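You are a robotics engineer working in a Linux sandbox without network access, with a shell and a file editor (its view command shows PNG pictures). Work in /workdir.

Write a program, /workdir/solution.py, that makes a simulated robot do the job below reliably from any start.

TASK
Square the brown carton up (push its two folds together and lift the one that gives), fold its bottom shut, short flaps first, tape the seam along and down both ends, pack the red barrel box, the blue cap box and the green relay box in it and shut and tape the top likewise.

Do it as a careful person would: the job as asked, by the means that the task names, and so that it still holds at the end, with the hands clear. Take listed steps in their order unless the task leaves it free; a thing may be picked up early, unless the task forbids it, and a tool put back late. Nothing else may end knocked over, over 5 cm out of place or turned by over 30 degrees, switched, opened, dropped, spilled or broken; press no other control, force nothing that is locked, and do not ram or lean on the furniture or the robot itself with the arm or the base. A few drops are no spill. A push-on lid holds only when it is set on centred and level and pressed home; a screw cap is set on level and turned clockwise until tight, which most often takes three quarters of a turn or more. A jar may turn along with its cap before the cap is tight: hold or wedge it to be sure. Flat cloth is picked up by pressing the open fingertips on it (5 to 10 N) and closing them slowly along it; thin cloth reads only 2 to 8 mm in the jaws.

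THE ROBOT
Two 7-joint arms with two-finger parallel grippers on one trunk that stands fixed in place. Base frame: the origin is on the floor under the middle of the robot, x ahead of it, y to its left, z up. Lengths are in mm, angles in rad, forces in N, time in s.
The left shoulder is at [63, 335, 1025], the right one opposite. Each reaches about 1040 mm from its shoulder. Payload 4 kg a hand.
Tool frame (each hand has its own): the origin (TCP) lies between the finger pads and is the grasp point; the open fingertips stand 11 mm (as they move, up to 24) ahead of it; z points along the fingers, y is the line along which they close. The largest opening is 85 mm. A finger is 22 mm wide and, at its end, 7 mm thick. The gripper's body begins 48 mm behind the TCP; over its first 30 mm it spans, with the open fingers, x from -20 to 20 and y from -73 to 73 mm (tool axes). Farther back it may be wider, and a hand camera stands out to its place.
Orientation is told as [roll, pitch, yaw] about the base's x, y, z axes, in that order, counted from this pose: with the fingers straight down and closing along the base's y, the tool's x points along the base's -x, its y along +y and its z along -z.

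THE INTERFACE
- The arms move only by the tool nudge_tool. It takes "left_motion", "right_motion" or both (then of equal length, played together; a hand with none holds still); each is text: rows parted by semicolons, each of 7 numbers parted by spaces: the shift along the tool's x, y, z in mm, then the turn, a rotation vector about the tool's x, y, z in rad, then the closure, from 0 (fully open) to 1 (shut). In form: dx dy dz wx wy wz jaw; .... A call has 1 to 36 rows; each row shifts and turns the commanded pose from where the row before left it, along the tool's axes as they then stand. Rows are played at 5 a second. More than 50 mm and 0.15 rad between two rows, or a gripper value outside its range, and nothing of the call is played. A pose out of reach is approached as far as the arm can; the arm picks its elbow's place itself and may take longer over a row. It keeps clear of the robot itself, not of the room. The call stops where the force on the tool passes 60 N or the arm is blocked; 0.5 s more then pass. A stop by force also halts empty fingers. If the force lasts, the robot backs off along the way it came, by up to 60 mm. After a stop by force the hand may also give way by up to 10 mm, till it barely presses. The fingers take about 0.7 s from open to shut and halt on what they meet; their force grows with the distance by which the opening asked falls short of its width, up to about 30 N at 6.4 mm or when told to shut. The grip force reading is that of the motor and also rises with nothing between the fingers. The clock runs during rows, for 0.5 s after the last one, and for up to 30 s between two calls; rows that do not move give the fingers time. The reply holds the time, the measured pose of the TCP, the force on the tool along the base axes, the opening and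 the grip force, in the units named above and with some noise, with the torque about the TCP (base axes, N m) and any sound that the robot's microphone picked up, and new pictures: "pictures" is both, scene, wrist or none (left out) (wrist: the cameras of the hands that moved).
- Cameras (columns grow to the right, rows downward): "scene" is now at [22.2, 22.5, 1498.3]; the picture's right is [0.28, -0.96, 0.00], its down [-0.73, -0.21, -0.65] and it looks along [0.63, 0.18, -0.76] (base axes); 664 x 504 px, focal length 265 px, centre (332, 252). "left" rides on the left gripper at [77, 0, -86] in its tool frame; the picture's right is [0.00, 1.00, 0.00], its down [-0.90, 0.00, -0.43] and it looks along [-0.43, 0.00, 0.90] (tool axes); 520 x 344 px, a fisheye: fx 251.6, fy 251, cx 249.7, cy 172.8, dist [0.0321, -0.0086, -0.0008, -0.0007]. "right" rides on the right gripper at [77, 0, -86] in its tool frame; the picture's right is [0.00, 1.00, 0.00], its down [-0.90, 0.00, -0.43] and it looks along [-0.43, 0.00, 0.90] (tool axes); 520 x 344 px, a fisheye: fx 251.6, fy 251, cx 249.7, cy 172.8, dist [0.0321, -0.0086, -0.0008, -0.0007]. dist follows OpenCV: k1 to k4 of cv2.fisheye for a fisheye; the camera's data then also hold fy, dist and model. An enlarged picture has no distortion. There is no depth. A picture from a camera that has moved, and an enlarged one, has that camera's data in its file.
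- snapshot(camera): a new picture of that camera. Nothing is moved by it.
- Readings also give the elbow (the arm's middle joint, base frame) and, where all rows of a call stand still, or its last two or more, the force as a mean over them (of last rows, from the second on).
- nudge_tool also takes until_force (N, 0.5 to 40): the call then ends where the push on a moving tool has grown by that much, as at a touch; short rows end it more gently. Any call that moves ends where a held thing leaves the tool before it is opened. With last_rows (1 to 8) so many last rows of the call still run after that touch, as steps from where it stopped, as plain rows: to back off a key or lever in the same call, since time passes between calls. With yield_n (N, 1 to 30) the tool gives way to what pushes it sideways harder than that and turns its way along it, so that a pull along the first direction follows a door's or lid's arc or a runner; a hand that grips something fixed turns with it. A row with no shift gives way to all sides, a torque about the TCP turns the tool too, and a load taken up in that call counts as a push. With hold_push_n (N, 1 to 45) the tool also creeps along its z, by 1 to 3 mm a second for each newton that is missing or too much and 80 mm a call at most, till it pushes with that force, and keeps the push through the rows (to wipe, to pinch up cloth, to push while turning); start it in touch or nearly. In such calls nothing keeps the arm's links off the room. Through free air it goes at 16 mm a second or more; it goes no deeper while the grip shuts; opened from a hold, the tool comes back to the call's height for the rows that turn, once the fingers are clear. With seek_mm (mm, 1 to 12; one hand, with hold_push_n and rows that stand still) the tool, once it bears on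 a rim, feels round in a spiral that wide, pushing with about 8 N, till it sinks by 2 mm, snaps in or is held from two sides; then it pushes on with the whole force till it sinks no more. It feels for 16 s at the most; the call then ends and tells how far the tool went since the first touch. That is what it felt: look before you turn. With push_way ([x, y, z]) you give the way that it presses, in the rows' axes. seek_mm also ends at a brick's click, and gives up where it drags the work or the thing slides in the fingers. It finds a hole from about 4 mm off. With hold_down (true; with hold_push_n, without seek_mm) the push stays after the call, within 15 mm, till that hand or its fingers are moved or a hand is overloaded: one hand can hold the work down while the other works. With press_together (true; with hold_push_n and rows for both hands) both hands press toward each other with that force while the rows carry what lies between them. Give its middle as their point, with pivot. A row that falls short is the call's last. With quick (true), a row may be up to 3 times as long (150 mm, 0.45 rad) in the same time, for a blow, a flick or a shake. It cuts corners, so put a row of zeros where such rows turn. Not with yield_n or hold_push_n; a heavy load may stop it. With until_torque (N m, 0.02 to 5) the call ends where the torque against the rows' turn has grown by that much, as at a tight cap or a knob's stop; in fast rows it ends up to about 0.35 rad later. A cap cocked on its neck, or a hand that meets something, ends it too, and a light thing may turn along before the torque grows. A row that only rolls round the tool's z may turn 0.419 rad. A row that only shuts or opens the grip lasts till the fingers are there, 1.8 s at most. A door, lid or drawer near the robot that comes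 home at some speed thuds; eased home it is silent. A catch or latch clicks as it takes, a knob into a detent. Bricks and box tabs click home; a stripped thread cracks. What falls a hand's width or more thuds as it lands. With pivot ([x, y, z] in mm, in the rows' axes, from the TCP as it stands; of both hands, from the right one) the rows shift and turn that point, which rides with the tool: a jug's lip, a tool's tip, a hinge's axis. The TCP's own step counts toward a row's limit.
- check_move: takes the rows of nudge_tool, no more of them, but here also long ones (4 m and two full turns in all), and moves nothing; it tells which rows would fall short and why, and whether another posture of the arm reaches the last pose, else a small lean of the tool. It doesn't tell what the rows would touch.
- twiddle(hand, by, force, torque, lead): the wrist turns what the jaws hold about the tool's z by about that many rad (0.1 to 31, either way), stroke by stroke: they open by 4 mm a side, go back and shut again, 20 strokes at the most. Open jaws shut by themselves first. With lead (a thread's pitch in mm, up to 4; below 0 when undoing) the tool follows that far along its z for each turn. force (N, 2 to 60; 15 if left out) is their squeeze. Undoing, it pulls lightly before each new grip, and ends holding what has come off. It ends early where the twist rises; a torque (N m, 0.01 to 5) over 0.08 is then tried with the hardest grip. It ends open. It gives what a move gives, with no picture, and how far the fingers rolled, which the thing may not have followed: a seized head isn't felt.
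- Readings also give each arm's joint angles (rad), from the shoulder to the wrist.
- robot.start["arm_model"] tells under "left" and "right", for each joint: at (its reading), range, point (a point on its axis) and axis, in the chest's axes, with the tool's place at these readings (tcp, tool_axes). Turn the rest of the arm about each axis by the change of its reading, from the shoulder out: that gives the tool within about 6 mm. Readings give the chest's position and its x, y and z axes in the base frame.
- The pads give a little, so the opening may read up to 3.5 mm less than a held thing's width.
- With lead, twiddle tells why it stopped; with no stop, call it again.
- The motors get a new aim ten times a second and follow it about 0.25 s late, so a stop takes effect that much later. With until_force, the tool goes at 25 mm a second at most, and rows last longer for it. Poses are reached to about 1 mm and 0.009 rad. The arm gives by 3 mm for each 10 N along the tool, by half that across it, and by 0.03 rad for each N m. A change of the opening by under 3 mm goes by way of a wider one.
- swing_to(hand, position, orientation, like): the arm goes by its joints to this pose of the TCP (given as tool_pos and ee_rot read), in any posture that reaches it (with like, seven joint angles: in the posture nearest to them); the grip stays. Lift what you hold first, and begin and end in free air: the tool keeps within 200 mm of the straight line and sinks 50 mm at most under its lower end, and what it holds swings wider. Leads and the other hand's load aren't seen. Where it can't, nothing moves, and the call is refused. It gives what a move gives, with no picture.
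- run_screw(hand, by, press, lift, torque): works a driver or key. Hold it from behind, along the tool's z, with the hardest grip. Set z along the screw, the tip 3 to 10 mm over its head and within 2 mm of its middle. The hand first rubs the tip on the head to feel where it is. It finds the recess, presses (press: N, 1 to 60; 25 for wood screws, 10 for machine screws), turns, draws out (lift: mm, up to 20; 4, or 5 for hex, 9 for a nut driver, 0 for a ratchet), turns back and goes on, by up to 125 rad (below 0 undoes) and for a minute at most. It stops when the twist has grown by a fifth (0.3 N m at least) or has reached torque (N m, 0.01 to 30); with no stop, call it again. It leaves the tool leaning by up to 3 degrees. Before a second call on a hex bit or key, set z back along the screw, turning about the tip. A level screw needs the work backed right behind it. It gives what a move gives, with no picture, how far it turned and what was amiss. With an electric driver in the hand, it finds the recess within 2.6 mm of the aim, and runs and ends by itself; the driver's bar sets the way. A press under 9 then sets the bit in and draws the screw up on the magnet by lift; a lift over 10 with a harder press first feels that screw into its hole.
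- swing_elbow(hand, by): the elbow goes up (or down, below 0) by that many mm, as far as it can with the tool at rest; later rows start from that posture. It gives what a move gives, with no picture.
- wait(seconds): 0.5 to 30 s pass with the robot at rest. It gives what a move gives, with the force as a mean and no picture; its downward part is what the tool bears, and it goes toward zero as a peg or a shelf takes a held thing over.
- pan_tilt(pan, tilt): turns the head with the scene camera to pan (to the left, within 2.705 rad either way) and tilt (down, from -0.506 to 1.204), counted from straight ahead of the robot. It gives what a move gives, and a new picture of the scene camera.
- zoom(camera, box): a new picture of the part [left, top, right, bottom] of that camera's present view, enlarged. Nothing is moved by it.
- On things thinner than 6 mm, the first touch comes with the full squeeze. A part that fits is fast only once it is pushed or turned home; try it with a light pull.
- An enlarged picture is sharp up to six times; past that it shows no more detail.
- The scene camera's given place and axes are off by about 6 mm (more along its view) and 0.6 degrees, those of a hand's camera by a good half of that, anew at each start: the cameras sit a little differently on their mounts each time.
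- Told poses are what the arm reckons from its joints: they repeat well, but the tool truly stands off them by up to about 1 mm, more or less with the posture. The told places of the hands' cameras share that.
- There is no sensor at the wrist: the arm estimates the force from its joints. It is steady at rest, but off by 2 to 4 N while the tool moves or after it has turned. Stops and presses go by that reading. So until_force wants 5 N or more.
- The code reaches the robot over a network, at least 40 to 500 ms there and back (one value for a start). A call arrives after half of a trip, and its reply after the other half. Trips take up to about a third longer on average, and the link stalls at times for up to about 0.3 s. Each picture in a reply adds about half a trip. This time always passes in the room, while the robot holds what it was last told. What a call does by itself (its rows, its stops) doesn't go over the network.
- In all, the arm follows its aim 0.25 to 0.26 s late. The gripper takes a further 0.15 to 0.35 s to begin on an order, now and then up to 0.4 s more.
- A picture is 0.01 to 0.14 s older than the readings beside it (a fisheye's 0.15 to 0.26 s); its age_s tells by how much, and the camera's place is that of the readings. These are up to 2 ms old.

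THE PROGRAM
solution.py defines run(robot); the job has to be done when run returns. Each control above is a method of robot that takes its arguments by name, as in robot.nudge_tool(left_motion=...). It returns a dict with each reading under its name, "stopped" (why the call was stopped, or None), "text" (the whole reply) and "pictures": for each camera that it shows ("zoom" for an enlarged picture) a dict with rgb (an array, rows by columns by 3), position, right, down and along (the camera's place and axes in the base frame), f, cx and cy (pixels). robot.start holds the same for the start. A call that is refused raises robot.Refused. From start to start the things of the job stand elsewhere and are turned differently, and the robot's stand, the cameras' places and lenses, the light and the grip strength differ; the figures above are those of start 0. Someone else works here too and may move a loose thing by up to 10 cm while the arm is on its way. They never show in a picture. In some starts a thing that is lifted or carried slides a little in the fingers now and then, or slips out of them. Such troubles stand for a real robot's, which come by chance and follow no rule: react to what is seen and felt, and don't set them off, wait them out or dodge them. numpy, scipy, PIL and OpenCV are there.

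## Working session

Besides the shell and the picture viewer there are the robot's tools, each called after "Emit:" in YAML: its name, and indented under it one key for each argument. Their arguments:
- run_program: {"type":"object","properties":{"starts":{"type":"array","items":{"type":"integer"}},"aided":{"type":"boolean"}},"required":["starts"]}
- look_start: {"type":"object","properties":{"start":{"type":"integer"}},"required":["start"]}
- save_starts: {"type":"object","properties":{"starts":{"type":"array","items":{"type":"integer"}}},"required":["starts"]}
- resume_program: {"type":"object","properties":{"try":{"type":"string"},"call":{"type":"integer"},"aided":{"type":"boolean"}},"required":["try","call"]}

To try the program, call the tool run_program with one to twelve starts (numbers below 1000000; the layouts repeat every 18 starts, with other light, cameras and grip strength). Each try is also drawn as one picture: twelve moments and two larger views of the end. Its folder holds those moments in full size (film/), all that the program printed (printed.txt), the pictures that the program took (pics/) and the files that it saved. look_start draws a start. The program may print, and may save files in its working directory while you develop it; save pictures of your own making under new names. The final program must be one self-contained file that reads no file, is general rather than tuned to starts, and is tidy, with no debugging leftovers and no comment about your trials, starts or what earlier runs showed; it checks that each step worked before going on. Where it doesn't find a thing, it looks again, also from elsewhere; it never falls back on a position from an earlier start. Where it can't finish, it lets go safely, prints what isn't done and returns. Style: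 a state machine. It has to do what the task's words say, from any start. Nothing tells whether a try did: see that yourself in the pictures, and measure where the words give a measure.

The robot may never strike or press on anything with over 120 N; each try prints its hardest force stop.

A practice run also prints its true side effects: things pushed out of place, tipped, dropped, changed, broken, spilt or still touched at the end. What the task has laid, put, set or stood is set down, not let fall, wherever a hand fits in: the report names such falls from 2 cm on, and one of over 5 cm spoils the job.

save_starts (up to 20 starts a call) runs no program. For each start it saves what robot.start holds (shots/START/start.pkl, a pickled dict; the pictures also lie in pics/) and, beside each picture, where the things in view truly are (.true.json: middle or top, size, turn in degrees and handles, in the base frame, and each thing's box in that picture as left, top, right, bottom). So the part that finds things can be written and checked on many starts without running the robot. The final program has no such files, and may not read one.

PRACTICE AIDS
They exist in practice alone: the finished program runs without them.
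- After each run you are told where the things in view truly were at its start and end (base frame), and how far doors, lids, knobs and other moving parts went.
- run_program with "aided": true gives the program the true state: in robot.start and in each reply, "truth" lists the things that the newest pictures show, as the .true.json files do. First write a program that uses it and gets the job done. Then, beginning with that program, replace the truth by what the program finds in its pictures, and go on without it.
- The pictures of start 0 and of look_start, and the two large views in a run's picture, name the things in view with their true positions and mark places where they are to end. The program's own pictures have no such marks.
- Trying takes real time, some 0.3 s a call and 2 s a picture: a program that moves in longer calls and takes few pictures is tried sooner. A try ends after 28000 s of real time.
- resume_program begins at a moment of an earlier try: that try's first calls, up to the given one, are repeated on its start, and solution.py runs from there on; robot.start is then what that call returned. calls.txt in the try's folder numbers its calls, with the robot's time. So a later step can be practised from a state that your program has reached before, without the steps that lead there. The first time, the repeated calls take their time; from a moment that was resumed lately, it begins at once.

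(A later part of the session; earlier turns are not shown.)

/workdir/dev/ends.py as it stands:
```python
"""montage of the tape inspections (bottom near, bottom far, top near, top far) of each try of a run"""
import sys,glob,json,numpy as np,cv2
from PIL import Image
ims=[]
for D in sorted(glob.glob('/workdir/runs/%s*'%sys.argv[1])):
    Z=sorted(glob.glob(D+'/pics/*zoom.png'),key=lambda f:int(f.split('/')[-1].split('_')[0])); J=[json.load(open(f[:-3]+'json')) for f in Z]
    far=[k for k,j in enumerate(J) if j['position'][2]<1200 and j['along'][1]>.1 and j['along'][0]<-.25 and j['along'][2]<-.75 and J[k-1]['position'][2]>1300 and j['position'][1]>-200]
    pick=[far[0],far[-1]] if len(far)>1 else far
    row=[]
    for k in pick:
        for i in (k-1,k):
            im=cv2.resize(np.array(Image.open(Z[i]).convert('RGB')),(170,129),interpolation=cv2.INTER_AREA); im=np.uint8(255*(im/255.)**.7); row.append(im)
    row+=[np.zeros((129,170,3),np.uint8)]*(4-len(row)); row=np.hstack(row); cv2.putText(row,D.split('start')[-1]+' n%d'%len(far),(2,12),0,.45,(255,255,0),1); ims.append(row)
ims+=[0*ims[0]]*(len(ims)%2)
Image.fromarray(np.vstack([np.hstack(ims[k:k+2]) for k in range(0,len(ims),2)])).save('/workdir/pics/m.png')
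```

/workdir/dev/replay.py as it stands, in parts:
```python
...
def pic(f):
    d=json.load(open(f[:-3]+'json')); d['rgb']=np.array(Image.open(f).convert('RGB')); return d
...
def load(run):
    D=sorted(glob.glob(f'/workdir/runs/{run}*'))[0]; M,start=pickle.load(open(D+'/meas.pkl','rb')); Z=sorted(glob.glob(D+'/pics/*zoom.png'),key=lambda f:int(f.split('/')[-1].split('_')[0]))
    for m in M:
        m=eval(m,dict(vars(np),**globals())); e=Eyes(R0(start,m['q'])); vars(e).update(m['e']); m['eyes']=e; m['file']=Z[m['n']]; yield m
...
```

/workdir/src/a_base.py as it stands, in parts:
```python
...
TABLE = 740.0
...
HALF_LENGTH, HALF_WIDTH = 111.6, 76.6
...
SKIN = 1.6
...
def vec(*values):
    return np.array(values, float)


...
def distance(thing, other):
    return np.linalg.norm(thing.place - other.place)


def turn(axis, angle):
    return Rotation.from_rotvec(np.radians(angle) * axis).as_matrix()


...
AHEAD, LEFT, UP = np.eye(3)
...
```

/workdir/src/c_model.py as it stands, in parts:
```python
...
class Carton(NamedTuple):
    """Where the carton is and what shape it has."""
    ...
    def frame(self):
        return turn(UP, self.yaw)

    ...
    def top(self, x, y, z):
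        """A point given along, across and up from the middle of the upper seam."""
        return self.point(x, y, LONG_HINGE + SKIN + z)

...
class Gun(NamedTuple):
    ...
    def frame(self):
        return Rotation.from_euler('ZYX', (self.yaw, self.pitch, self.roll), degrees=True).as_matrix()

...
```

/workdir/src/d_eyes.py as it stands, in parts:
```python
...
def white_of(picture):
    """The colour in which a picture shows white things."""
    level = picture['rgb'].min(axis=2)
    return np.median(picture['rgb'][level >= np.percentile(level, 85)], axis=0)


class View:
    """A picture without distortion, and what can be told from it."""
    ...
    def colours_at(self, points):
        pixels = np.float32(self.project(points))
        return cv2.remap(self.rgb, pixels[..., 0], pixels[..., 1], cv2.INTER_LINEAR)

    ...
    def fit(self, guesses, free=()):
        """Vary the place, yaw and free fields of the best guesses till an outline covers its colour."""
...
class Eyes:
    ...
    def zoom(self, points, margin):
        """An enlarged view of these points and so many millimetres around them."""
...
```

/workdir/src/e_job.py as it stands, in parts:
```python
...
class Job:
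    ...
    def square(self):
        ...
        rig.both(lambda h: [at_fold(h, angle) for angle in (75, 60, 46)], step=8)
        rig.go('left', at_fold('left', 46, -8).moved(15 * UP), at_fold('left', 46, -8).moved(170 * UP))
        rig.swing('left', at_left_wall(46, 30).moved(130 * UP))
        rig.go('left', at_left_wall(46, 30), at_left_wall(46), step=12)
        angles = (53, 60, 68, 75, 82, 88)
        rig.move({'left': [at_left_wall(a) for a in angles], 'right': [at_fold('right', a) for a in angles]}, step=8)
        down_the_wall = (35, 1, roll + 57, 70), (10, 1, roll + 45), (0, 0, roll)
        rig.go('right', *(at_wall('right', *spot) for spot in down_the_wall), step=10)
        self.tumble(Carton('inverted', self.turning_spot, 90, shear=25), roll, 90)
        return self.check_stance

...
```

```bash
cd /workdir && cp solution.py bak/solution073.py; python3 dev/ends.py 073
```

```text
(no output)
```

View /workdir/pics/m.png

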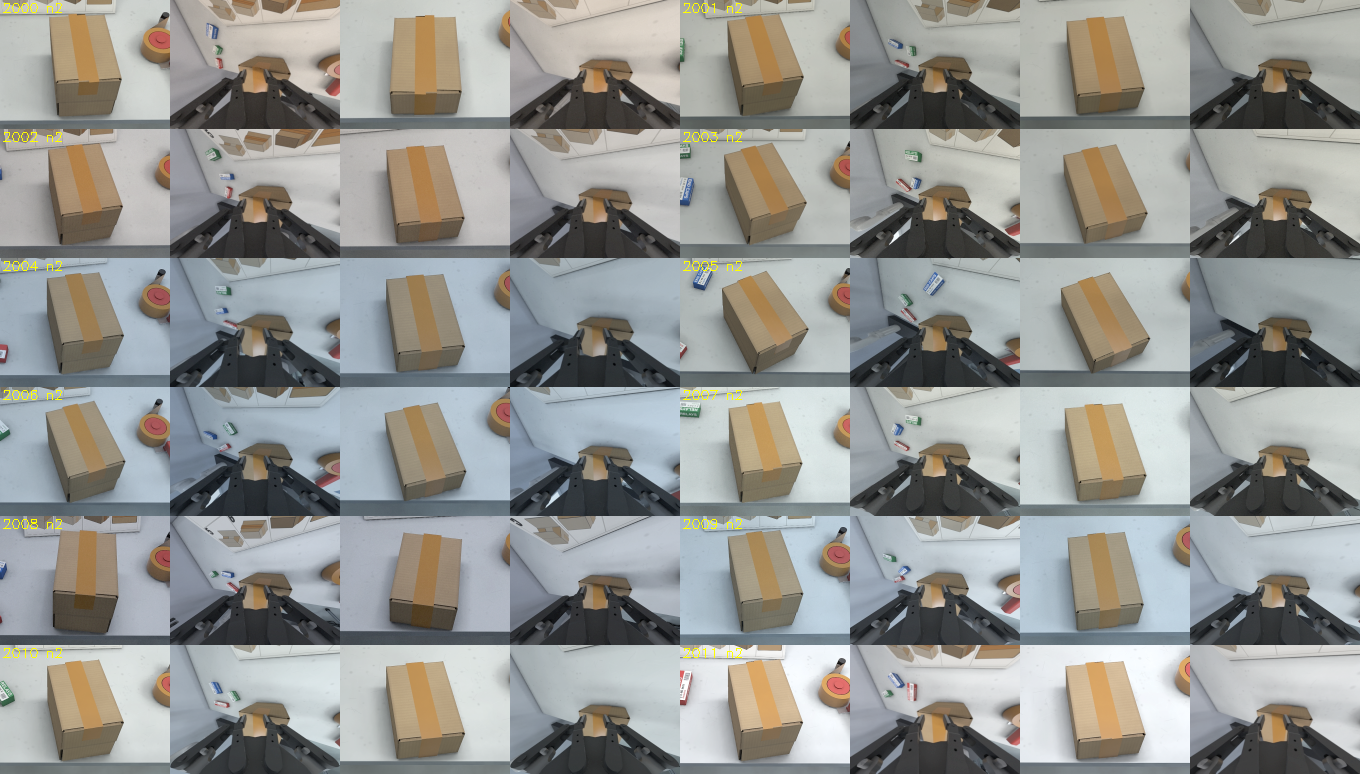

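```bash
cd /workdir && cat > dev/legs.py <<'E'
"""end walls rectified to scale (1 px = 1 mm): bottom near, bottom far, top near, top far; tick = 50 mm under the edge"""
exec(open('/workdir/dev/replay.py').read())
ims=[]
def wall(v,c,sign):
    end=HALF_LENGTH+SKIN; ys=np.arange(-80,80.); zs=np.arange(10,-100.,-1)
    P=c.top(sign*end,0,0)+zs[:,None,None]*UP+ys[None,:,None]*(c.frame()@LEFT)
    im=v.colours_at(P); ref=np.median(im[25:85,np.r_[20:45,115:140]],axis=(0,1))
    im=np.uint8(np.clip(128+330*np.log((im+.01)/(ref+.01)),0,255)); im[60,:14]=im[60,-14:]=(255,255,0); im[:,0]=0; im[0]=0; return im
for D in sorted(glob.glob('/workdir/runs/%s*'%sys.argv[1])):
    Z=sorted(glob.glob(D+'/pics/*zoom.png'),key=lambda f:int(f.split('/')[-1].split('_')[0])); J=[json.load(open(f[:-3]+'json')) for f in Z]
    far=[k for k,j in enumerate(J) if j['position'][2]<1200 and j['along'][1]>.1 and j['along'][0]<-.25 and j['along'][2]<-.75 and J[k-1]['position'][2]>1300 and j['position'][1]>-200]
    row=[]
    for k,stance in zip([far[0],far[-1]] if len(far)>1 else far,('inverted','upright')):
        p=pic(Z[k]); h=View(p,white_of(p)); p=pic(Z[k-1]); s=View(p,white_of(p))
        a=np.degrees(np.arctan2(h.R[0][1],h.R[0][0]))+90
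        c=s.fit([Carton(stance,vec(*(h.eye-turn(UP,a)@vec(190,-32,0))[:2],TABLE),a,0,90,90)])
        c2=c._replace(place=vec(*(h.eye-turn(UP,a)@vec(190,-32,0))[:2],TABLE),yaw=a)
        row+=[wall(s,c,-1),wall(h,c2 if distance(c,c2)<25 else c,1)]
    row+=[np.zeros((110,160,3),np.uint8)]*(4-len(row)); row=np.hstack(row+[np.zeros((110,20,3),np.uint8)]); cv2.putText(row,D.split('start')[-1],(2,104),0,.45,(255,255,0),1); ims.append(row)
ims+=[0*ims[0]]*(len(ims)%2)
Image.fromarray(np.vstack([np.hstack(ims[k:k+2]) for k in range(0,len(ims),2)])).save('/workdir/pics/m.png')
E
python3 dev/legs.py 073
```

```text
(no output)
```

View /workdir/pics/m.png

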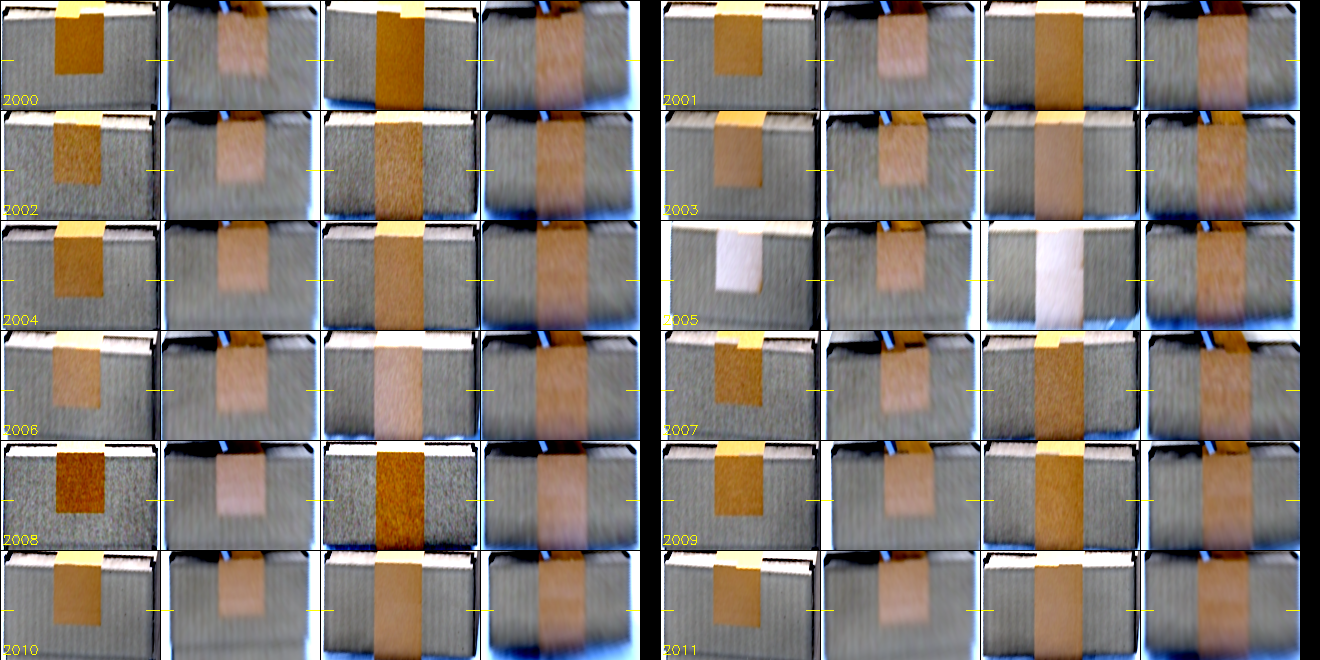

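Emit:
run_program:
  starts: [2012,2013,2014,2015,2016,2017,2018,2019,2030,2031,2032,2035]

```text
start 2012: the program ran to its end; ended at 1239 s after 499 calls; force stops 0; side effects: none; picture: runs/074_start2012/film.png
truly, at the start (base frame, mm): brown carton middle [458.0, -50.0, 742.0], turned -99.0 degrees; red barrel box middle [501.0, 179.0, 755.0], turned 8.0 degrees; brown carton inside top [417.0, -44.0, 818.0], turned -99.0 degrees; blue cap box middle [470.0, 330.0, 758.0], turned 57.0 degrees; green relay box middle [652.0, 195.0, 756.0], turned 164.0 degrees; brown carton back wall middle [435.0, -198.0, 751.0], turned to 178.0 degrees (shut 90.0, open 0.0); brown carton back bottom flap middle [349.0, -185.0, 751.0], turned to 0.0 degrees (shut 90.0, open 0.0); brown carton left wall middle [464.0, -16.0, 748.0], turned to 2.0 degrees (shut 90.0, open 0.0); brown carton back top flap middle [520.0, -212.0, 751.0], turned to 0.0 degrees (shut 90.0, open 0.0); brown carton front bottom flap middle [373.0, -37.0, 742.0], turned to 0.0 degrees (shut 90.0, open 0.0); brown carton front top flap middle [544.0, -64.0, 742.0], turned to 0.0 degrees (shut 90.0, open 0.0); brown carton left bottom flap middle [383.0, -3.0, 748.0], turned to 0.0 degrees (shut 90.0, open 0.0); brown carton left top flap middle [545.0, -29.0, 748.0], turned to 0.0 degrees (shut 90.0, open 0.0); leaflet middle [772.0, -105.0, 873.0], turned -86.0 degrees; red tape gun middle [459.0, -431.0, 769.0], turned 10.0 degrees
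truly, at the end (base frame, mm): brown carton middle [347.0, -15.0, 790.0], turned 23.0 degrees; red barrel box middle [304.0, -114.0, 762.0], turned -65.0 degrees; brown carton inside top [378.0, -85.0, 748.0], turned 23.0 degrees; blue cap box middle [449.0, -52.0, 765.0], turned -68.0 degrees; green relay box middle [377.0, -86.0, 760.0], turned 114.0 degrees; red tape gun middle [457.0, -429.0, 769.0], turned 10.0 degrees; brown carton back top flap middle [390.0, -122.0, 838.0], turned to 90.2 degrees (shut 90.0, open 0.0); brown carton back wall middle [405.0, -157.0, 790.0], turned to 88.9 degrees (shut 90.0, open 0.0); brown carton left top flap middle [309.0, -116.0, 834.0], turned to 90.1 degrees (shut 90.0, open 0.0); brown carton right top flap middle [444.0, -56.0, 834.0], turned to 90.1 degrees (shut 90.0, open 0.0); brown carton front top flap middle [362.0, -50.0, 838.0], turned to 90.4 degrees (shut 90.0, open 0.0); brown carton left wall middle [274.0, -130.0, 790.0], turned to 91.1 degrees (shut 90.0, open 0.0); brown carton back bottom flap middle [390.0, -122.0, 742.0], turned to 90.1 degrees (shut 90.0, open 0.0); brown carton right wall middle [479.0, -42.0, 790.0], turned to 91.1 degrees (shut 90.0, open 0.0); brown carton left bottom flap middle [309.0, -116.0, 745.0], turned to 89.8 degrees (shut 90.0, open 0.0)
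truly, parts that move: brown carton back wall turns from 90 (shut) to 0 (open) degrees: 178 at the start, 45 to 178 on the way, 88.9 at the end; brown carton back bottom flap turns from 90 (shut) to 0 (open) degrees: 0 at the start, -0.2 to 90.4 on the way, 90.1 at the end; brown carton left wall turns from 90 (shut) to 0 (open) degrees: 2 at the start, 2 to 135 on the way, 91.1 at the end; brown carton back top flap turns from 90 (shut) to 0 (open) degrees: 0 at the start, -1.5 to 90.3 on the way, 90.2 at the end; brown carton front bottom flap turns from 90 (shut) to 0 (open) degrees: 0 at the start, 0 to 90.6 on the way, 90.1 at the end; brown carton front top flap turns from 90 (shut) to 0 (open) degrees: 0 at the start, -2.1 to 90.4 on the way, 90.4 at the end; brown carton left bottom flap turns from 90 (shut) to 0 (open) degrees: 0 at the start, -0.3 to 147.9 on the way, 89.8 at the end; brown carton left top flap turns from 90 (shut) to 0 (open) degrees: 0 at the start, 0 to 127.8 on the way, 90.1 at the end

start 2013: the program ran to its end; ended at 1148 s after 485 calls; force stops 0; side effects: none; picture: runs/074_start2013/film.png
truly, at the start (base frame, mm): red barrel box middle [504.0, 275.0, 755.0], turned -138.0 degrees; brown carton inside top [539.0, 47.0, 818.0], turned -104.0 degrees; blue cap box middle [727.0, 192.0, 758.0], turned -81.0 degrees; green relay box middle [621.0, 336.0, 756.0], turned 100.0 degrees; brown carton back bottom flap middle [460.0, -87.0, 751.0], turned to 0.0 degrees (shut 90.0, open 0.0); brown carton front bottom flap middle [496.0, 58.0, 742.0], turned to 0.0 degrees (shut 90.0, open 0.0); brown carton back wall middle [543.0, -108.0, 751.0], turned to 178.0 degrees (shut 90.0, open 0.0); brown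 carton left bottom flap middle [509.0, 91.0, 748.0], turned to 0.0 degrees (shut 90.0, open 0.0); brown carton left wall middle [589.0, 71.0, 748.0], turned to 2.0 degrees (shut 90.0, open 0.0); brown carton back top flap middle [627.0, -130.0, 751.0], turned to 0.0 degrees (shut 90.0, open 0.0); brown carton front top flap middle [664.0, 16.0, 742.0], turned to 0.0 degrees (shut 90.0, open 0.0); brown carton left top flap middle [669.0, 51.0, 748.0], turned to 0.0 degrees (shut 90.0, open 0.0)
truly, at the end (base frame, mm): brown carton middle [469.0, -6.0, 790.0], turned 7.0 degrees; red barrel box middle [399.0, -93.0, 762.0], turned 99.0 degrees; brown carton inside top [478.0, -83.0, 748.0], turned 7.0 degrees; blue cap box middle [556.0, -70.0, 765.0], turned 96.0 degrees; green relay box middle [476.0, -81.0, 760.0], turned -83.0 degrees; brown carton back top flap middle [480.0, -121.0, 838.0], turned to 90.2 degrees (shut 90.0, open 0.0); brown carton back wall middle [485.0, -159.0, 790.0], turned to 89.4 degrees (shut 90.0, open 0.0); red tape gun middle [560.0, -432.0, 769.0], turned 10.0 degrees; brown carton left top flap middle [404.0, -92.0, 834.0], turned to 90.0 degrees (shut 90.0, open 0.0); brown carton right top flap middle [550.0, -74.0, 834.0], turned to 90.0 degrees (shut 90.0, open 0.0); brown carton front top flap middle [473.0, -44.0, 838.0], turned to 90.3 degrees (shut 90.0, open 0.0); brown carton left wall middle [366.0, -96.0, 790.0], turned to 90.6 degrees (shut 90.0, open 0.0); brown carton back bottom flap middle [480.0, -121.0, 742.0], turned to 90.0 degrees (shut 90.0, open 0.0); brown carton left bottom flap middle [404.0, -92.0, 745.0], turned to 89.7 degrees (shut 90.0, open 0.0); brown carton right wall middle [588.0, -70.0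, 790.0], turned to 90.6 degrees (shut 90.0, open 0.0)
truly, parts that move: brown carton back bottom flap turns from 90 (shut) to 0 (open) degrees: 0 at the start, 0 to 90.4 on the way, 90 at the end; brown carton front bottom flap turns from 90 (shut) to 0 (open) degrees: 0 at the start, -0.2 to 90.5 on the way, 90 at the end; brown carton back wall turns from 90 (shut) to 0 (open) degrees: 178 at the start, 45 to 178 on the way, 89.4 at the end; brown carton left bottom flap turns from 90 (shut) to 0 (open) degrees: 0 at the start, -0.2 to 145 on the way, 89.7 at the end; brown carton left wall turns from 90 (shut) to 0 (open) degrees: 2 at the start, 2 to 135 on the way, 90.6 at the end; brown carton back top flap turns from 90 (shut) to 0 (open) degrees: 0 at the start, -0.6 to 90.3 on the way, 90.2 at the end; brown carton front top flap turns from 90 (shut) to 0 (open) degrees: 0 at the start, -1.5 to 90.3 on the way, 90.3 at the end; brown carton left top flap turns from 90 (shut) to 0 (open) degrees: 0 at the start, 0 to 127.7 on the way, 90 at the end

start 2014: the program ran to its end; ended at 1154 s after 487 calls; force stops 0; side effects: none; picture: runs/074_start2014/film.png
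truly, at the start (base frame, mm): brown carton middle [531.0, 34.0, 742.0], turned -111.0 degrees; red barrel box middle [466.0, 266.0, 755.0], turned 100.0 degrees; brown carton inside top [492.0, 49.0, 818.0], turned -111.0 degrees; blue cap box middle [579.0, 229.0, 758.0], turned -95.0 degrees; green relay box middle [692.0, 207.0, 756.0], turned -34.0 degrees; brown carton back bottom flap middle [397.0, -75.0, 751.0], turned to 0.0 degrees (shut 90.0, open 0.0); brown carton back wall middle [478.0, -106.0, 751.0], turned to 178.0 degrees (shut 90.0, open 0.0); brown carton front bottom flap middle [451.0, 65.0, 742.0], turned to 0.0 degrees (shut 90.0, open 0.0); brown carton left bottom flap middle [467.0, 97.0, 748.0], turned to 0.0 degrees (shut 90.0, open 0.0); brown carton left wall middle [544.0, 67.0, 748.0], turned to 2.0 degrees (shut 90.0, open 0.0); brown carton back top flap middle [558.0, -137.0, 751.0], turned to 0.0 degrees (shut 90.0, open 0.0); brown carton front top flap middle [612.0, 3.0, 742.0], turned to 0.0 degrees (shut 90.0, open 0.0); brown carton left top flap middle [621.0, 37.0, 748.0], turned to 0.0 degrees (shut 90.0, open 0.0)
truly, at the end (base frame, mm): brown carton middle [464.0, -8.0, 790.0], turned 7.0 degrees; red barrel box middle [396.0, -92.0, 762.0], turned -81.0 degrees; brown carton inside top [473.0, -84.0, 748.0], turned 7.0 degrees; blue cap box middle [553.0, -73.0, 765.0], turned 96.0 degrees; green relay box middle [475.0, -84.0, 760.0], turned -83.0 degrees; brown carton back top flap middle [478.0, -123.0, 838.0], turned to 90.2 degrees (shut 90.0, open 0.0); brown carton back wall middle [482.0, -160.0, 790.0], turned to 90.1 degrees (shut 90.0, open 0.0); brown carton left top flap middle [400.0, -93.0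, 834.0], turned to 90.0 degrees (shut 90.0, open 0.0); red tape gun middle [562.0, -429.0, 769.0], turned 10.0 degrees; brown carton right top flap middle [546.0, -75.0, 834.0], turned to 90.0 degrees (shut 90.0, open 0.0); brown carton front top flap middle [468.0, -46.0, 838.0], turned to 90.3 degrees (shut 90.0, open 0.0); brown carton left wall middle [362.0, -97.0, 790.0], turned to 89.9 degrees (shut 90.0, open 0.0); brown carton back bottom flap middle [478.0, -123.0, 742.0], turned to 90.0 degrees (shut 90.0, open 0.0); brown carton left bottom flap middle [400.0, -93.0, 745.0], turned to 89.7 degrees (shut 90.0, open 0.0); brown carton right wall middle [584.0, -71.0, 790.0], turned to 89.9 degrees (shut 90.0, open 0.0)
truly, parts that move: brown carton back bottom flap turns from 90 (shut) to 0 (open) degrees: 0 at the start, -0.1 to 90.3 on the way, 90 at the end; brown carton back wall turns from 90 (shut) to 0 (open) degrees: 178 at the start, 45 to 178 on the way, 90.1 at the end; brown carton front bottom flap turns from 90 (shut) to 0 (open) degrees: 0 at the start, 0 to 90.4 on the way, 90 at the end; brown carton left bottom flap turns from 90 (shut) to 0 (open) degrees: 0 at the start, -0.1 to 147.2 on the way, 89.7 at the end; brown carton left wall turns from 90 (shut) to 0 (open) degrees: 2 at the start, 2 to 135 on the way, 89.9 at the end; brown carton back top flap turns from 90 (shut) to 0 (open) degrees: 0 at the start, -0.8 to 90.3 on the way, 90.2 at the end; brown carton front top flap turns from 90 (shut) to 0 (open) degrees: 0 at the start, -2 to 90.3 on the way, 90.3 at the end; brown carton left top flap turns from 90 (shut) to 0 (open) degrees: 0 at the start, 0 to 126.2 on the way, 90 at the end

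start 2015: the program ran to its end; ended at 1174 s after 484 calls; force stops 0; side effects: none; picture: runs/074_start2015/film.png
truly, at the start (base frame, mm): brown carton middle [586.0, -57.0, 742.0], turned -106.0 degrees; red barrel box middle [476.0, 281.0, 755.0], turned 37.0 degrees; brown carton inside top [545.0, -46.0, 818.0], turned -106.0 degrees; blue cap box middle [609.0, 271.0, 758.0], turned 152.0 degrees; green relay box middle [622.0, 111.0, 756.0], turned 76.0 degrees; brown carton back bottom flap middle [462.0, -179.0, 751.0], turned to 0.0 degrees (shut 90.0, open 0.0); brown carton front bottom flap middle [502.0, -34.0, 742.0], turned to 0.0 degrees (shut 90.0, open 0.0); brown carton left bottom flap middle [516.0, -2.0, 748.0], turned to 0.0 degrees (shut 90.0, open 0.0); brown carton back wall middle [545.0, -202.0, 751.0], turned to 178.0 degrees (shut 90.0, open 0.0); brown carton left wall middle [595.0, -24.0, 748.0], turned to 2.0 degrees (shut 90.0, open 0.0); brown carton back top flap middle [629.0, -225.0, 751.0], turned to 0.0 degrees (shut 90.0, open 0.0); brown carton front top flap middle [669.0, -81.0, 742.0], turned to 0.0 degrees (shut 90.0, open 0.0); brown carton left top flap middle [674.0, -46.0, 748.0], turned to 0.0 degrees (shut 90.0, open 0.0); red tape gun middle [559.0, -431.0, 769.0], turned 10.0 degrees
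truly, at the end (base frame, mm): brown carton middle [464.0, -5.0, 790.0], turned 7.0 degrees; red barrel box middle [395.0, -89.0, 762.0], turned -82.0 degrees; brown carton inside top [473.0, -81.0, 748.0], turned 7.0 degrees; blue cap box middle [553.0, -71.0, 765.0], turned 96.0 degrees; green relay box middle [474.0, -80.0, 760.0], turned -83.0 degrees; brown carton back top flap middle [478.0, -119.0, 838.0], turned to 90.2 degrees (shut 90.0, open 0.0); brown carton back wall middle [482.0, -157.0, 790.0], turned to 90.2 degrees (shut 90.0, open 0.0); red tape gun middle [561.0, -430.0, 769.0], turned 10.0 degrees; brown carton left top flap middle [400.0, -89.0, 834.0], turned to 90.0 degrees (shut 90.0, open 0.0); brown carton right top flap middle [546.0, -73.0, 834.0], turned to 90.0 degrees (shut 90.0, open 0.0); brown carton front top flap middle [468.0, -43.0, 838.0], turned to 90.3 degrees (shut 90.0, open 0.0); brown carton left wall middle [362.0, -94.0, 790.0], turned to 89.8 degrees (shut 90.0, open 0.0); brown carton back bottom flap middle [478.0, -119.0, 742.0], turned to 90.0 degrees (shut 90.0, open 0.0); brown carton left bottom flap middle [400.0, -89.0, 745.0], turned to 89.7 degrees (shut 90.0, open 0.0); brown carton right wall middle [584.0, -68.0, 790.0], turned to 89.8 degrees (shut 90.0, open 0.0)
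truly, parts that move: brown carton back bottom flap turns from 90 (shut) to 0 (open) degrees: 0 at the start, -0.7 to 90.4 on the way, 90 at the end; brown carton front bottom flap turns from 90 (shut) to 0 (open) degrees: 0 at the start, 0 to 90.4 on the way, 90 at the end; brown carton left bottom flap turns from 90 (shut) to 0 (open) degrees: 0 at the start, -0.1 to 148.1 on the way, 89.7 at the end; brown carton back wall turns from 90 (shut) to 0 (open) degrees: 178 at the start, 45 to 178 on the way, 90.2 at the end; brown carton left wall turns from 90 (shut) to 0 (open) degrees: 2 at the start, 2 to 135 on the way, 89.8 at the end; brown carton back top flap turns from 90 (shut) to 0 (open) degrees: 0 at the start, -1.5 to 90.3 on the way, 90.2 at the end; brown carton front top flap turns from 90 (shut) to 0 (open) degrees: 0 at the start, -1.8 to 90.3 on the way, 90.3 at the end; brown carton left top flap turns from 90 (shut) to 0 (open) degrees: 0 at the start, 0 to 126.9 on the way, 90 at the end

start 2016: the program ran to its end; ended at 81 s after 89 calls; force stops 0; side effects: none; picture: runs/074_start2016/film.png
truly, at the start (base frame, mm): brown carton middle [595.0, 85.0, 742.0], turned -90.0 degrees; red barrel box middle [557.0, 268.0, 755.0], turned 126.0 degrees; brown carton inside top [553.0, 85.0, 818.0], turned -90.0 degrees; blue cap box middle [609.0, 408.0, 758.0], turned -42.0 degrees; green relay box middle [746.0, 320.0, 756.0], turned -67.0 degrees; brown carton back bottom flap middle [509.0, -65.0, 751.0], turned to 0.0 degrees (shut 90.0, open 0.0); brown carton back wall middle [595.0, -65.0, 751.0], turned to 178.0 degrees (shut 90.0, open 0.0); brown carton front bottom flap middle [509.0, 85.0, 742.0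], turned to 0.0 degrees (shut 90.0, open 0.0); brown carton left bottom flap middle [513.0, 120.0, 748.0], turned to 0.0 degrees (shut 90.0, open 0.0); brown carton back top flap middle [681.0, -65.0, 751.0], turned to 0.0 degrees (shut 90.0, open 0.0); brown carton left wall middle [595.0, 120.0, 748.0], turned to 2.0 degrees (shut 90.0, open 0.0); brown carton front top flap middle [681.0, 85.0, 742.0], turned to 0.0 degrees (shut 90.0, open 0.0); brown carton left top flap middle [677.0, 120.0, 748.0], turned to 0.0 degrees (shut 90.0, open 0.0); red tape gun middle [609.0, -331.0, 769.0], turned 10.0 degrees
truly, at the end (base frame, mm): brown carton middle [595.0, 85.0, 742.0], turned -90.0 degrees; red barrel box middle [557.0, 268.0, 755.0], turned 126.0 degrees; brown carton inside top [553.0, 85.0, 818.0], turned -90.0 degrees; blue cap box middle [609.0, 408.0, 758.0], turned -42.0 degrees; green relay box middle [746.0, 320.0, 756.0], turned -67.0 degrees; red tape gun middle [609.0, -331.0, 769.0], turned 10.0 degrees; brown carton left bottom flap middle [513.0, 120.0, 748.0], turned to 0.0 degrees (shut 90.0, open 0.0); brown carton right bottom flap middle [513.0, -100.0, 744.0], turned to -0.0 degrees (shut 90.0, open 0.0); wide-bore barrel middle [600.0, -560.0, 752.0], turned -90.0 degrees; brown carton left wall middle [595.0, 120.0, 748.0], turned to 2.0 degrees (shut 90.0, open 0.0); brown carton front bottom flap middle [509.0, 85.0, 742.0], turned to 0.0 degrees (shut 90.0, open 0.0); brown carton back bottom flap middle [509.0, -65.0, 751.0], turned to 0.0 degrees (shut 90.0, open 0.0)
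truly, parts that move: brown carton back bottom flap turns from 90 (shut) to 0 (open) degrees: 0 at the start, 0 to 0 on the way, 0 at the end; brown carton back wall turns from 90 (shut) to 0 (open) degrees: 178 at the start, 178 to 178 on the way, 178 at the end; brown carton front bottom flap turns from 90 (shut) to 0 (open) degrees: 0 at the start, 0 to 0 on the way, 0 at the end; brown carton left bottom flap turns from 90 (shut) to 0 (open) degrees: 0 at the start, 0 to 0 on the way, 0 at the end; brown carton back top flap turns from 90 (shut) to 0 (open) degrees: 0 at the start, 0 to 0 on the way, 0 at the end; brown carton left wall turns from 90 (shut) to 0 (open) degrees: 2 at the start, 2 to 2 on the way, 2 at the end; brown carton front top flap turns from 90 (shut) to 0 (open) degrees: 0 at the start, 0 to 0 on the way, 0 at the end; brown carton left top flap turns from 90 (shut) to 0 (open) degrees: 0 at the start, 0 to 0 on the way, 0 at the end
survey: the carton is not to be seen
survey: the carton is not to be seen
survey: the carton is not to be seen
survey: the carton is not to be seen
survey: the carton is not to be seen
Not done: square the carton, fold the bottom shut, tape the bottom, pack the red box, pack the blue box, pack the green box, fold the top shut, tape the top

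start 2017: the program ran to its end; ended at 1216 s after 497 calls; force stops 0; side effects: none; picture: runs/074_start2017/film.png
truly, at the start (base frame, mm): brown carton middle [529.0, 109.0, 742.0], turned -77.0 degrees; red barrel box middle [394.0, 295.0, 755.0], turned 75.0 degrees; brown carton inside top [488.0, 100.0, 818.0], turned -77.0 degrees; blue cap box middle [565.0, 398.0, 758.0], turned -170.0 degrees; green relay box middle [695.0, 322.0, 756.0], turned 142.0 degrees; brown carton back bottom flap middle [478.0, -56.0, 751.0], turned to 0.0 degrees (shut 90.0, open 0.0); brown carton front bottom flap middle [445.0, 90.0, 742.0], turned to 0.0 degrees (shut 90.0, open 0.0); brown carton left bottom flap middle [441.0, 125.0, 748.0], turned to 0.0 degrees (shut 90.0, open 0.0); brown carton back wall middle [562.0, -37.0, 751.0], turned to 178.0 degrees (shut 90.0, open 0.0); brown carton left wall middle [521.0, 143.0, 748.0], turned to 2.0 degrees (shut 90.0, open 0.0); brown carton left top flap middle [602.0, 162.0, 748.0], turned to 0.0 degrees (shut 90.0, open 0.0); brown carton back top flap middle [647.0, -18.0, 751.0], turned to 0.0 degrees (shut 90.0, open 0.0); brown carton front top flap middle [613.0, 128.0, 742.0], turned to 0.0 degrees (shut 90.0, open 0.0)
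truly, at the end (base frame, mm): brown carton middle [403.0, -11.0, 790.0], turned 15.0 degrees; red barrel box middle [347.0, -104.0, 762.0], turned -74.0 degrees; brown carton inside top [422.0, -85.0, 748.0], turned 15.0 degrees; blue cap box middle [500.0, -65.0, 765.0], turned 103.0 degrees; green relay box middle [422.0, -84.0, 760.0], turned 105.0 degrees; brown carton back top flap middle [432.0, -123.0, 838.0], turned to 90.0 degrees (shut 90.0, open 0.0); red tape gun middle [514.0, -375.0, 769.0], turned 10.0 degrees; brown carton back wall middle [442.0, -160.0, 790.0], turned to 90.2 degrees (shut 90.0, open 0.0); brown carton left top flap middle [351.0, -104.0, 834.0], turned to 90.1 degrees (shut 90.0, open 0.0); brown carton right top flap middle [493.0, -67.0, 834.0], turned to 90.1 degrees (shut 90.0, open 0.0); brown carton front top flap middle [412.0, -48.0, 838.0], turned to 90.4 degrees (shut 90.0, open 0.0); brown carton left wall middle [314.0, -114.0, 790.0], turned to 89.8 degrees (shut 90.0, open 0.0); brown carton back bottom flap middle [432.0, -123.0, 742.0], turned to 90.1 degrees (shut 90.0, open 0.0); brown carton left bottom flap middle [351.0, -104.0, 745.0], turned to 89.8 degrees (shut 90.0, open 0.0); brown carton right wall middle [530.0, -57.0, 790.0], turned to 89.8 degrees (shut 90.0, open 0.0); wide-bore barrel middle [500.0, -610.0, 752.0], turned -90.0 degrees
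truly, parts that move: brown carton back bottom flap turns from 90 (shut) to 0 (open) degrees: 0 at the start, -0.1 to 90.4 on the way, 90.1 at the end; brown carton front bottom flap turns from 90 (shut) to 0 (open) degrees: 0 at the start, -0.2 to 90.5 on the way, 90.1 at the end; brown carton left bottom flap turns from 90 (shut) to 0 (open) degrees: 0 at the start, -0.4 to 151.1 on the way, 89.8 at the end; brown carton back wall turns from 90 (shut) to 0 (open) degrees: 178 at the start, 45 to 178 on the way, 90.2 at the end; brown carton left wall turns from 90 (shut) to 0 (open) degrees: 2 at the start, 2 to 135 on the way, 89.8 at the end; brown carton left top flap turns from 90 (shut) to 0 (open) degrees: 0 at the start, 0 to 126.9 on the way, 90.1 at the end; brown carton back top flap turns from 90 (shut) to 0 (open) degrees: 0 at the start, -1.3 to 90.3 on the way, 90 at the end; brown carton front top flap turns from 90 (shut) to 0 (open) degrees: 0 at the start, -2.2 to 90.4 on the way, 90.4 at the end

start 2018: the program ran to its end; ended at 1170 s after 510 calls; force stops 0; side effects: none; picture: runs/074_start2018/film.png
truly, at the start (base frame, mm): brown carton middle [609.0, 67.0, 742.0], turned -91.0 degrees; red barrel box middle [492.0, 369.0, 755.0], turned 170.0 degrees; brown carton inside top [566.0, 67.0, 818.0], turned -91.0 degrees; blue cap box middle [788.0, 323.0, 758.0], turned -32.0 degrees; green relay box middle [647.0, 330.0, 756.0], turned 145.0 degrees; brown carton back bottom flap middle [521.0, -83.0, 751.0], turned to 0.0 degrees (shut 90.0, open 0.0); brown carton front bottom flap middle [522.0, 67.0, 742.0], turned to 0.0 degrees (shut 90.0, open 0.0); brown carton left bottom flap middle [526.0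, 102.0, 748.0], turned to 0.0 degrees (shut 90.0, open 0.0); brown carton back wall middle [607.0, -83.0, 751.0], turned to 178.0 degrees (shut 90.0, open 0.0); brown carton left wall middle [609.0, 102.0, 748.0], turned to 2.0 degrees (shut 90.0, open 0.0)
truly, at the end (base frame, mm): brown carton middle [520.0, 34.0, 790.0], turned -1.0 degrees; red barrel box middle [443.0, -40.0, 762.0], turned 91.0 degrees; brown carton inside top [518.0, -42.0, 748.0], turned -1.0 degrees; blue cap box middle [601.0, -43.0, 765.0], turned -92.0 degrees; green relay box middle [522.0, -43.0, 760.0], turned 89.0 degrees; brown carton back top flap middle [523.0, -81.0, 838.0], turned to 90.2 degrees (shut 90.0, open 0.0); red tape gun middle [611.0, -330.0, 769.0], turned 10.0 degrees; brown carton back wall middle [522.0, -119.0, 790.0], turned to 92.2 degrees (shut 90.0, open 0.0); brown carton left top flap middle [447.0, -40.0, 834.0], turned to 90.0 degrees (shut 90.0, open 0.0); brown carton right top flap middle [595.0, -45.0, 834.0], turned to 90.0 degrees (shut 90.0, open 0.0); brown carton left wall middle [409.0, -41.0, 790.0], turned to 87.8 degrees (shut 90.0, open 0.0); wide-bore barrel middle [600.0, -560.0, 752.0], turned -90.0 degrees; brown carton front top flap middle [519.0, -4.0, 838.0], turned to 90.3 degrees (shut 90.0, open 0.0); brown carton back bottom flap middle [523.0, -81.0, 742.0], turned to 90.0 degrees (shut 90.0, open 0.0)
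truly, parts that move: brown carton back bottom flap turns from 90 (shut) to 0 (open) degrees: 0 at the start, -0.3 to 90.4 on the way, 90 at the end; brown carton front bottom flap turns from 90 (shut) to 0 (open) degrees: 0 at the start, 0 to 90.4 on the way, 90 at the end; brown carton left bottom flap turns from 90 (shut) to 0 (open) degrees: 0 at the start, 0 to 150.4 on the way, 89.7 at the end; brown carton back wall turns from 90 (shut) to 0 (open) degrees: 178 at the start, 45 to 178 on the way, 92.2 at the end; brown carton left wall turns from 90 (shut) to 0 (open) degrees: 2 at the start, 2 to 135 on the way, 87.8 at the end; brown carton right bottom flap turns from 90 (shut) to 0 (open) degrees: -0 at the start, -0.4 to 150.4 on the way, 89.7 at the end; brown carton left top flap turns from 90 (shut) to 0 (open) degrees: 0 at the start, 0 to 126 on the way, 90 at the end; brown carton front top flap turns from 90 (shut) to 0 (open) degrees: 0 at the start, -1.8 to 90.3 on the way, 90.3 at the end
take_gun: the load slipped out of the right hand

start 2019: the program ran to its end; ended at 1352 s after 594 calls; force stops 0; side effects: none; picture: runs/074_start2019/film.png
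truly, at the start (base frame, mm): brown carton middle [538.0, 5.0, 742.0], turned -93.0 degrees; red barrel box middle [413.0, 304.0, 755.0], turned -98.0 degrees; brown carton inside top [496.0, 7.0, 818.0], turned -93.0 degrees; blue cap box middle [616.0, 315.0, 758.0], turned 71.0 degrees; green relay box middle [580.0, 183.0, 756.0], turned -177.0 degrees; brown carton back wall middle [530.0, -145.0, 751.0], turned to 178.0 degrees (shut 90.0, open 0.0); brown carton back top flap middle [617.0, -149.0, 751.0], turned to 0.0 degrees (shut 90.0, open 0.0); brown carton back bottom flap middle [444.0, -141.0, 751.0], turned to 0.0 degrees (shut 90.0, open 0.0); brown carton left wall middle [540.0, 40.0, 748.0], turned to 2.0 degrees (shut 90.0, open 0.0); brown carton front top flap middle [624.0, 1.0, 742.0], turned to 0.0 degrees (shut 90.0, open 0.0); brown carton front bottom flap middle [452.0, 9.0, 742.0], turned to 0.0 degrees (shut 90.0, open 0.0); brown carton left top flap middle [622.0, 36.0, 748.0], turned to 0.0 degrees (shut 90.0, open 0.0); brown carton left bottom flap middle [457.0, 44.0, 748.0], turned to 0.0 degrees (shut 90.0, open 0.0); leaflet middle [857.0, -103.0, 873.0], turned -84.0 degrees; red tape gun middle [559.0, -431.0, 769.0], turned 10.0 degrees
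truly, at the end (base frame, mm): brown carton middle [467.0, -10.0, 790.0], turned 7.0 degrees; red barrel box middle [398.0, -94.0, 762.0], turned 99.0 degrees; brown carton inside top [476.0, -86.0, 748.0], turned 7.0 degrees; blue cap box middle [555.0, -75.0, 765.0], turned -84.0 degrees; green relay box middle [477.0, -86.0, 760.0], turned 98.0 degrees; brown carton back top flap middle [480.0, -125.0, 838.0], turned to 90.2 degrees (shut 90.0, open 0.0); brown carton back wall middle [485.0, -163.0, 790.0], turned to 89.8 degrees (shut 90.0, open 0.0); brown carton left top flap middle [403.0, -95.0, 834.0], turned to 90.0 degrees (shut 90.0, open 0.0); red tape gun middle [561.0, -430.0, 769.0], turned 10.0 degrees; brown carton right top flap middle [549.0, -77.0, 834.0], turned to 90.0 degrees (shut 90.0, open 0.0); brown carton front top flap middle [472.0, -48.0, 838.0], turned to 90.3 degrees (shut 90.0, open 0.0); brown carton left wall middle [365.0, -100.0, 790.0], turned to 90.2 degrees (shut 90.0, open 0.0); brown carton back bottom flap middle [480.0, -125.0, 742.0], turned to 90.1 degrees (shut 90.0, open 0.0); brown carton left bottom flap middle [403.0, -95.0, 745.0], turned to 89.8 degrees (shut 90.0, open 0.0); brown carton right wall middle [587.0, -73.0, 790.0], turned to 90.2 degrees (shut 90.0, open 0.0)
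truly, parts that move: brown carton back wall turns from 90 (shut) to 0 (open) degrees: 178 at the start, 45 to 178 on the way, 89.8 at the end; brown carton back top flap turns from 90 (shut) to 0 (open) degrees: 0 at the start, -1.5 to 90.4 on the way, 90.2 at the end; brown carton back bottom flap turns from 90 (shut) to 0 (open) degrees: 0 at the start, -0.2 to 90.7 on the way, 90.1 at the end; brown carton left wall turns from 90 (shut) to 0 (open) degrees: 2 at the start, 2 to 135 on the way, 90.2 at the end; brown carton front top flap turns from 90 (shut) to 0 (open) degrees: 0 at the start, -1.7 to 90.4 on the way, 90.3 at the end; brown carton front bottom flap turns from 90 (shut) to 0 (open) degrees: 0 at the start, 0 to 90.7 on the way, 90.1 at the end; brown carton left top flap turns from 90 (shut) to 0 (open) degrees: 0 at the start, 0 to 125.3 on the way, 90 at the end; brown carton left bottom flap turns from 90 (shut) to 0 (open) degrees: 0 at the start, -0.2 to 159.1 on the way, 89.8 at the end
take_gun: the load slipped out of the right hand
inspect_tape: the top is not wholly taped

start 2030: the program ran to its end; ended at 1075 s after 463 calls; force stops 1, the hardest at 80 N; side effects: none; picture: runs/074_start2030/film.png
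truly, at the start (base frame, mm): brown carton middle [458.0, -50.0, 742.0], turned -99.0 degrees; red barrel box middle [501.0, 179.0, 755.0], turned 8.0 degrees; brown carton inside top [417.0, -44.0, 818.0], turned -99.0 degrees; blue cap box middle [470.0, 330.0, 758.0], turned 57.0 degrees; green relay box middle [652.0, 196.0, 756.0], turned 164.0 degrees; brown carton back top flap middle [520.0, -212.0, 751.0], turned to 0.0 degrees (shut 90.0, open 0.0); brown carton back wall middle [435.0, -198.0, 751.0], turned to 178.0 degrees (shut 90.0, open 0.0); brown carton front top flap middle [544.0, -64.0, 742.0], turned to 0.0 degrees (shut 90.0, open 0.0); brown carton back bottom flap middle [350.0, -185.0, 751.0], turned to 0.0 degrees (shut 90.0, open 0.0); brown carton left top flap middle [545.0, -29.0, 748.0], turned to 0.0 degrees (shut 90.0, open 0.0); brown carton left wall middle [464.0, -16.0, 748.0], turned to 2.0 degrees (shut 90.0, open 0.0); leaflet middle [772.0, -105.0, 873.0], turned -86.0 degrees; brown carton front bottom flap middle [373.0, -37.0, 742.0], turned to 0.0 degrees (shut 90.0, open 0.0); red tape gun middle [459.0, -431.0, 769.0], turned 10.0 degrees; brown carton left bottom flap middle [383.0, -3.0, 748.0], turned to 0.0 degrees (shut 90.0, open 0.0)
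truly, at the end (base frame, mm): brown carton middle [373.0, -111.0, 790.0], turned 90.0 degrees; red barrel box middle [436.0, 218.0, 755.0], turned 5.0 degrees; brown carton inside top [450.0, -112.0, 748.0], turned 90.0 degrees; blue cap box middle [470.0, 330.0, 758.0], turned 57.0 degrees; green relay box middle [652.0, 196.0, 756.0], turned 164.0 degrees; brown carton left top flap middle [449.0, -227.0, 872.0], turned to 0.0 degrees (shut 90.0, open 0.0); red tape gun middle [495.0, -275.0, 789.0], turned -14.0 degrees; brown carton left wall middle [449.0, -227.0, 790.0], turned to 92.4 degrees (shut 90.0, open 0.0); brown carton front top flap middle [373.0, -111.0, 876.0], turned to -0.1 degrees (shut 90.0, open 0.0); brown carton back top flap middle [527.0, -119.0, 876.0], turned to -0.2 degrees (shut 90.0, open 0.0); brown carton left bottom flap middle [451.0, -189.0, 747.0], turned to 91.5 degrees (shut 90.0, open 0.0); brown carton back wall middle [527.0, -119.0, 790.0], turned to 87.6 degrees (shut 90.0, open 0.0); brown carton right top flap middle [450.0, -4.0, 872.0], turned to 1.0 degrees (shut 90.0, open 0.0); brown carton back bottom flap middle [488.0, -118.0, 742.0], turned to 90.0 degrees (shut 90.0, open 0.0); brown carton front bottom flap middle [411.0, -112.0, 742.0], turned to 90.2 degrees (shut 90.0, open 0.0)
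truly, parts that move: brown carton back top flap turns from 90 (shut) to 0 (open) degrees: 0 at the start, -0.2 to 3.4 on the way, -0.2 at the end; brown carton back wall turns from 90 (shut) to 0 (open) degrees: 178 at the start, 45 to 178 on the way, 87.6 at the end; brown carton front top flap turns from 90 (shut) to 0 (open) degrees: 0 at the start, -2.8 to 1.1 on the way, -0.1 at the end; brown carton back bottom flap turns from 90 (shut) to 0 (open) degrees: 0 at the start, 0 to 90.4 on the way, 90 at the end; brown carton left top flap turns from 90 (shut) to 0 (open) degrees: 0 at the start, 0 to 0 on the way, 0 at the end; brown carton left wall turns from 90 (shut) to 0 (open) degrees: 2 at the start, 2 to 135 on the way, 92.4 at the end; brown carton front bottom flap turns from 90 (shut) to 0 (open) degrees: 0 at the start, 0 to 90.4 on the way, 90.2 at the end; brown carton left bottom flap turns from 90 (shut) to 0 (open) degrees: 0 at the start, -0.2 to 156.7 on the way, 91.5 at the end
take_gun: the load slipped out of the right hand
lay_gun_down: the load slipped out of the right hand
turn_over: stopped in row 3 (right hand): the force on the tool passed its limit at 80 N (the readings are from after the stop); the commanded pose is now the measured one
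take_box: the red box has moved
drag_box: a pose is out of reach of the left arm
drag_box: a pose is out of reach of the left arm
drag_box: a pose is out of reach of the left arm
drag_box: a pose is out of reach of the left arm
drag_box: a pose is out of reach of the left arm
drag_box: a pose is out of reach of the left arm
drag_box: a pose is out of reach of the left arm
drag_box: a pose is out of reach of the left arm
drag_box: a pose is out of reach of the left arm
Not done: pack the red box, pack the blue box, pack the green box, fold the top shut, tape the top

start 2031: the program ran to its end; ended at 1172 s after 483 calls; force stops 0; side effects: none; picture: runs/074_start2031/film.png
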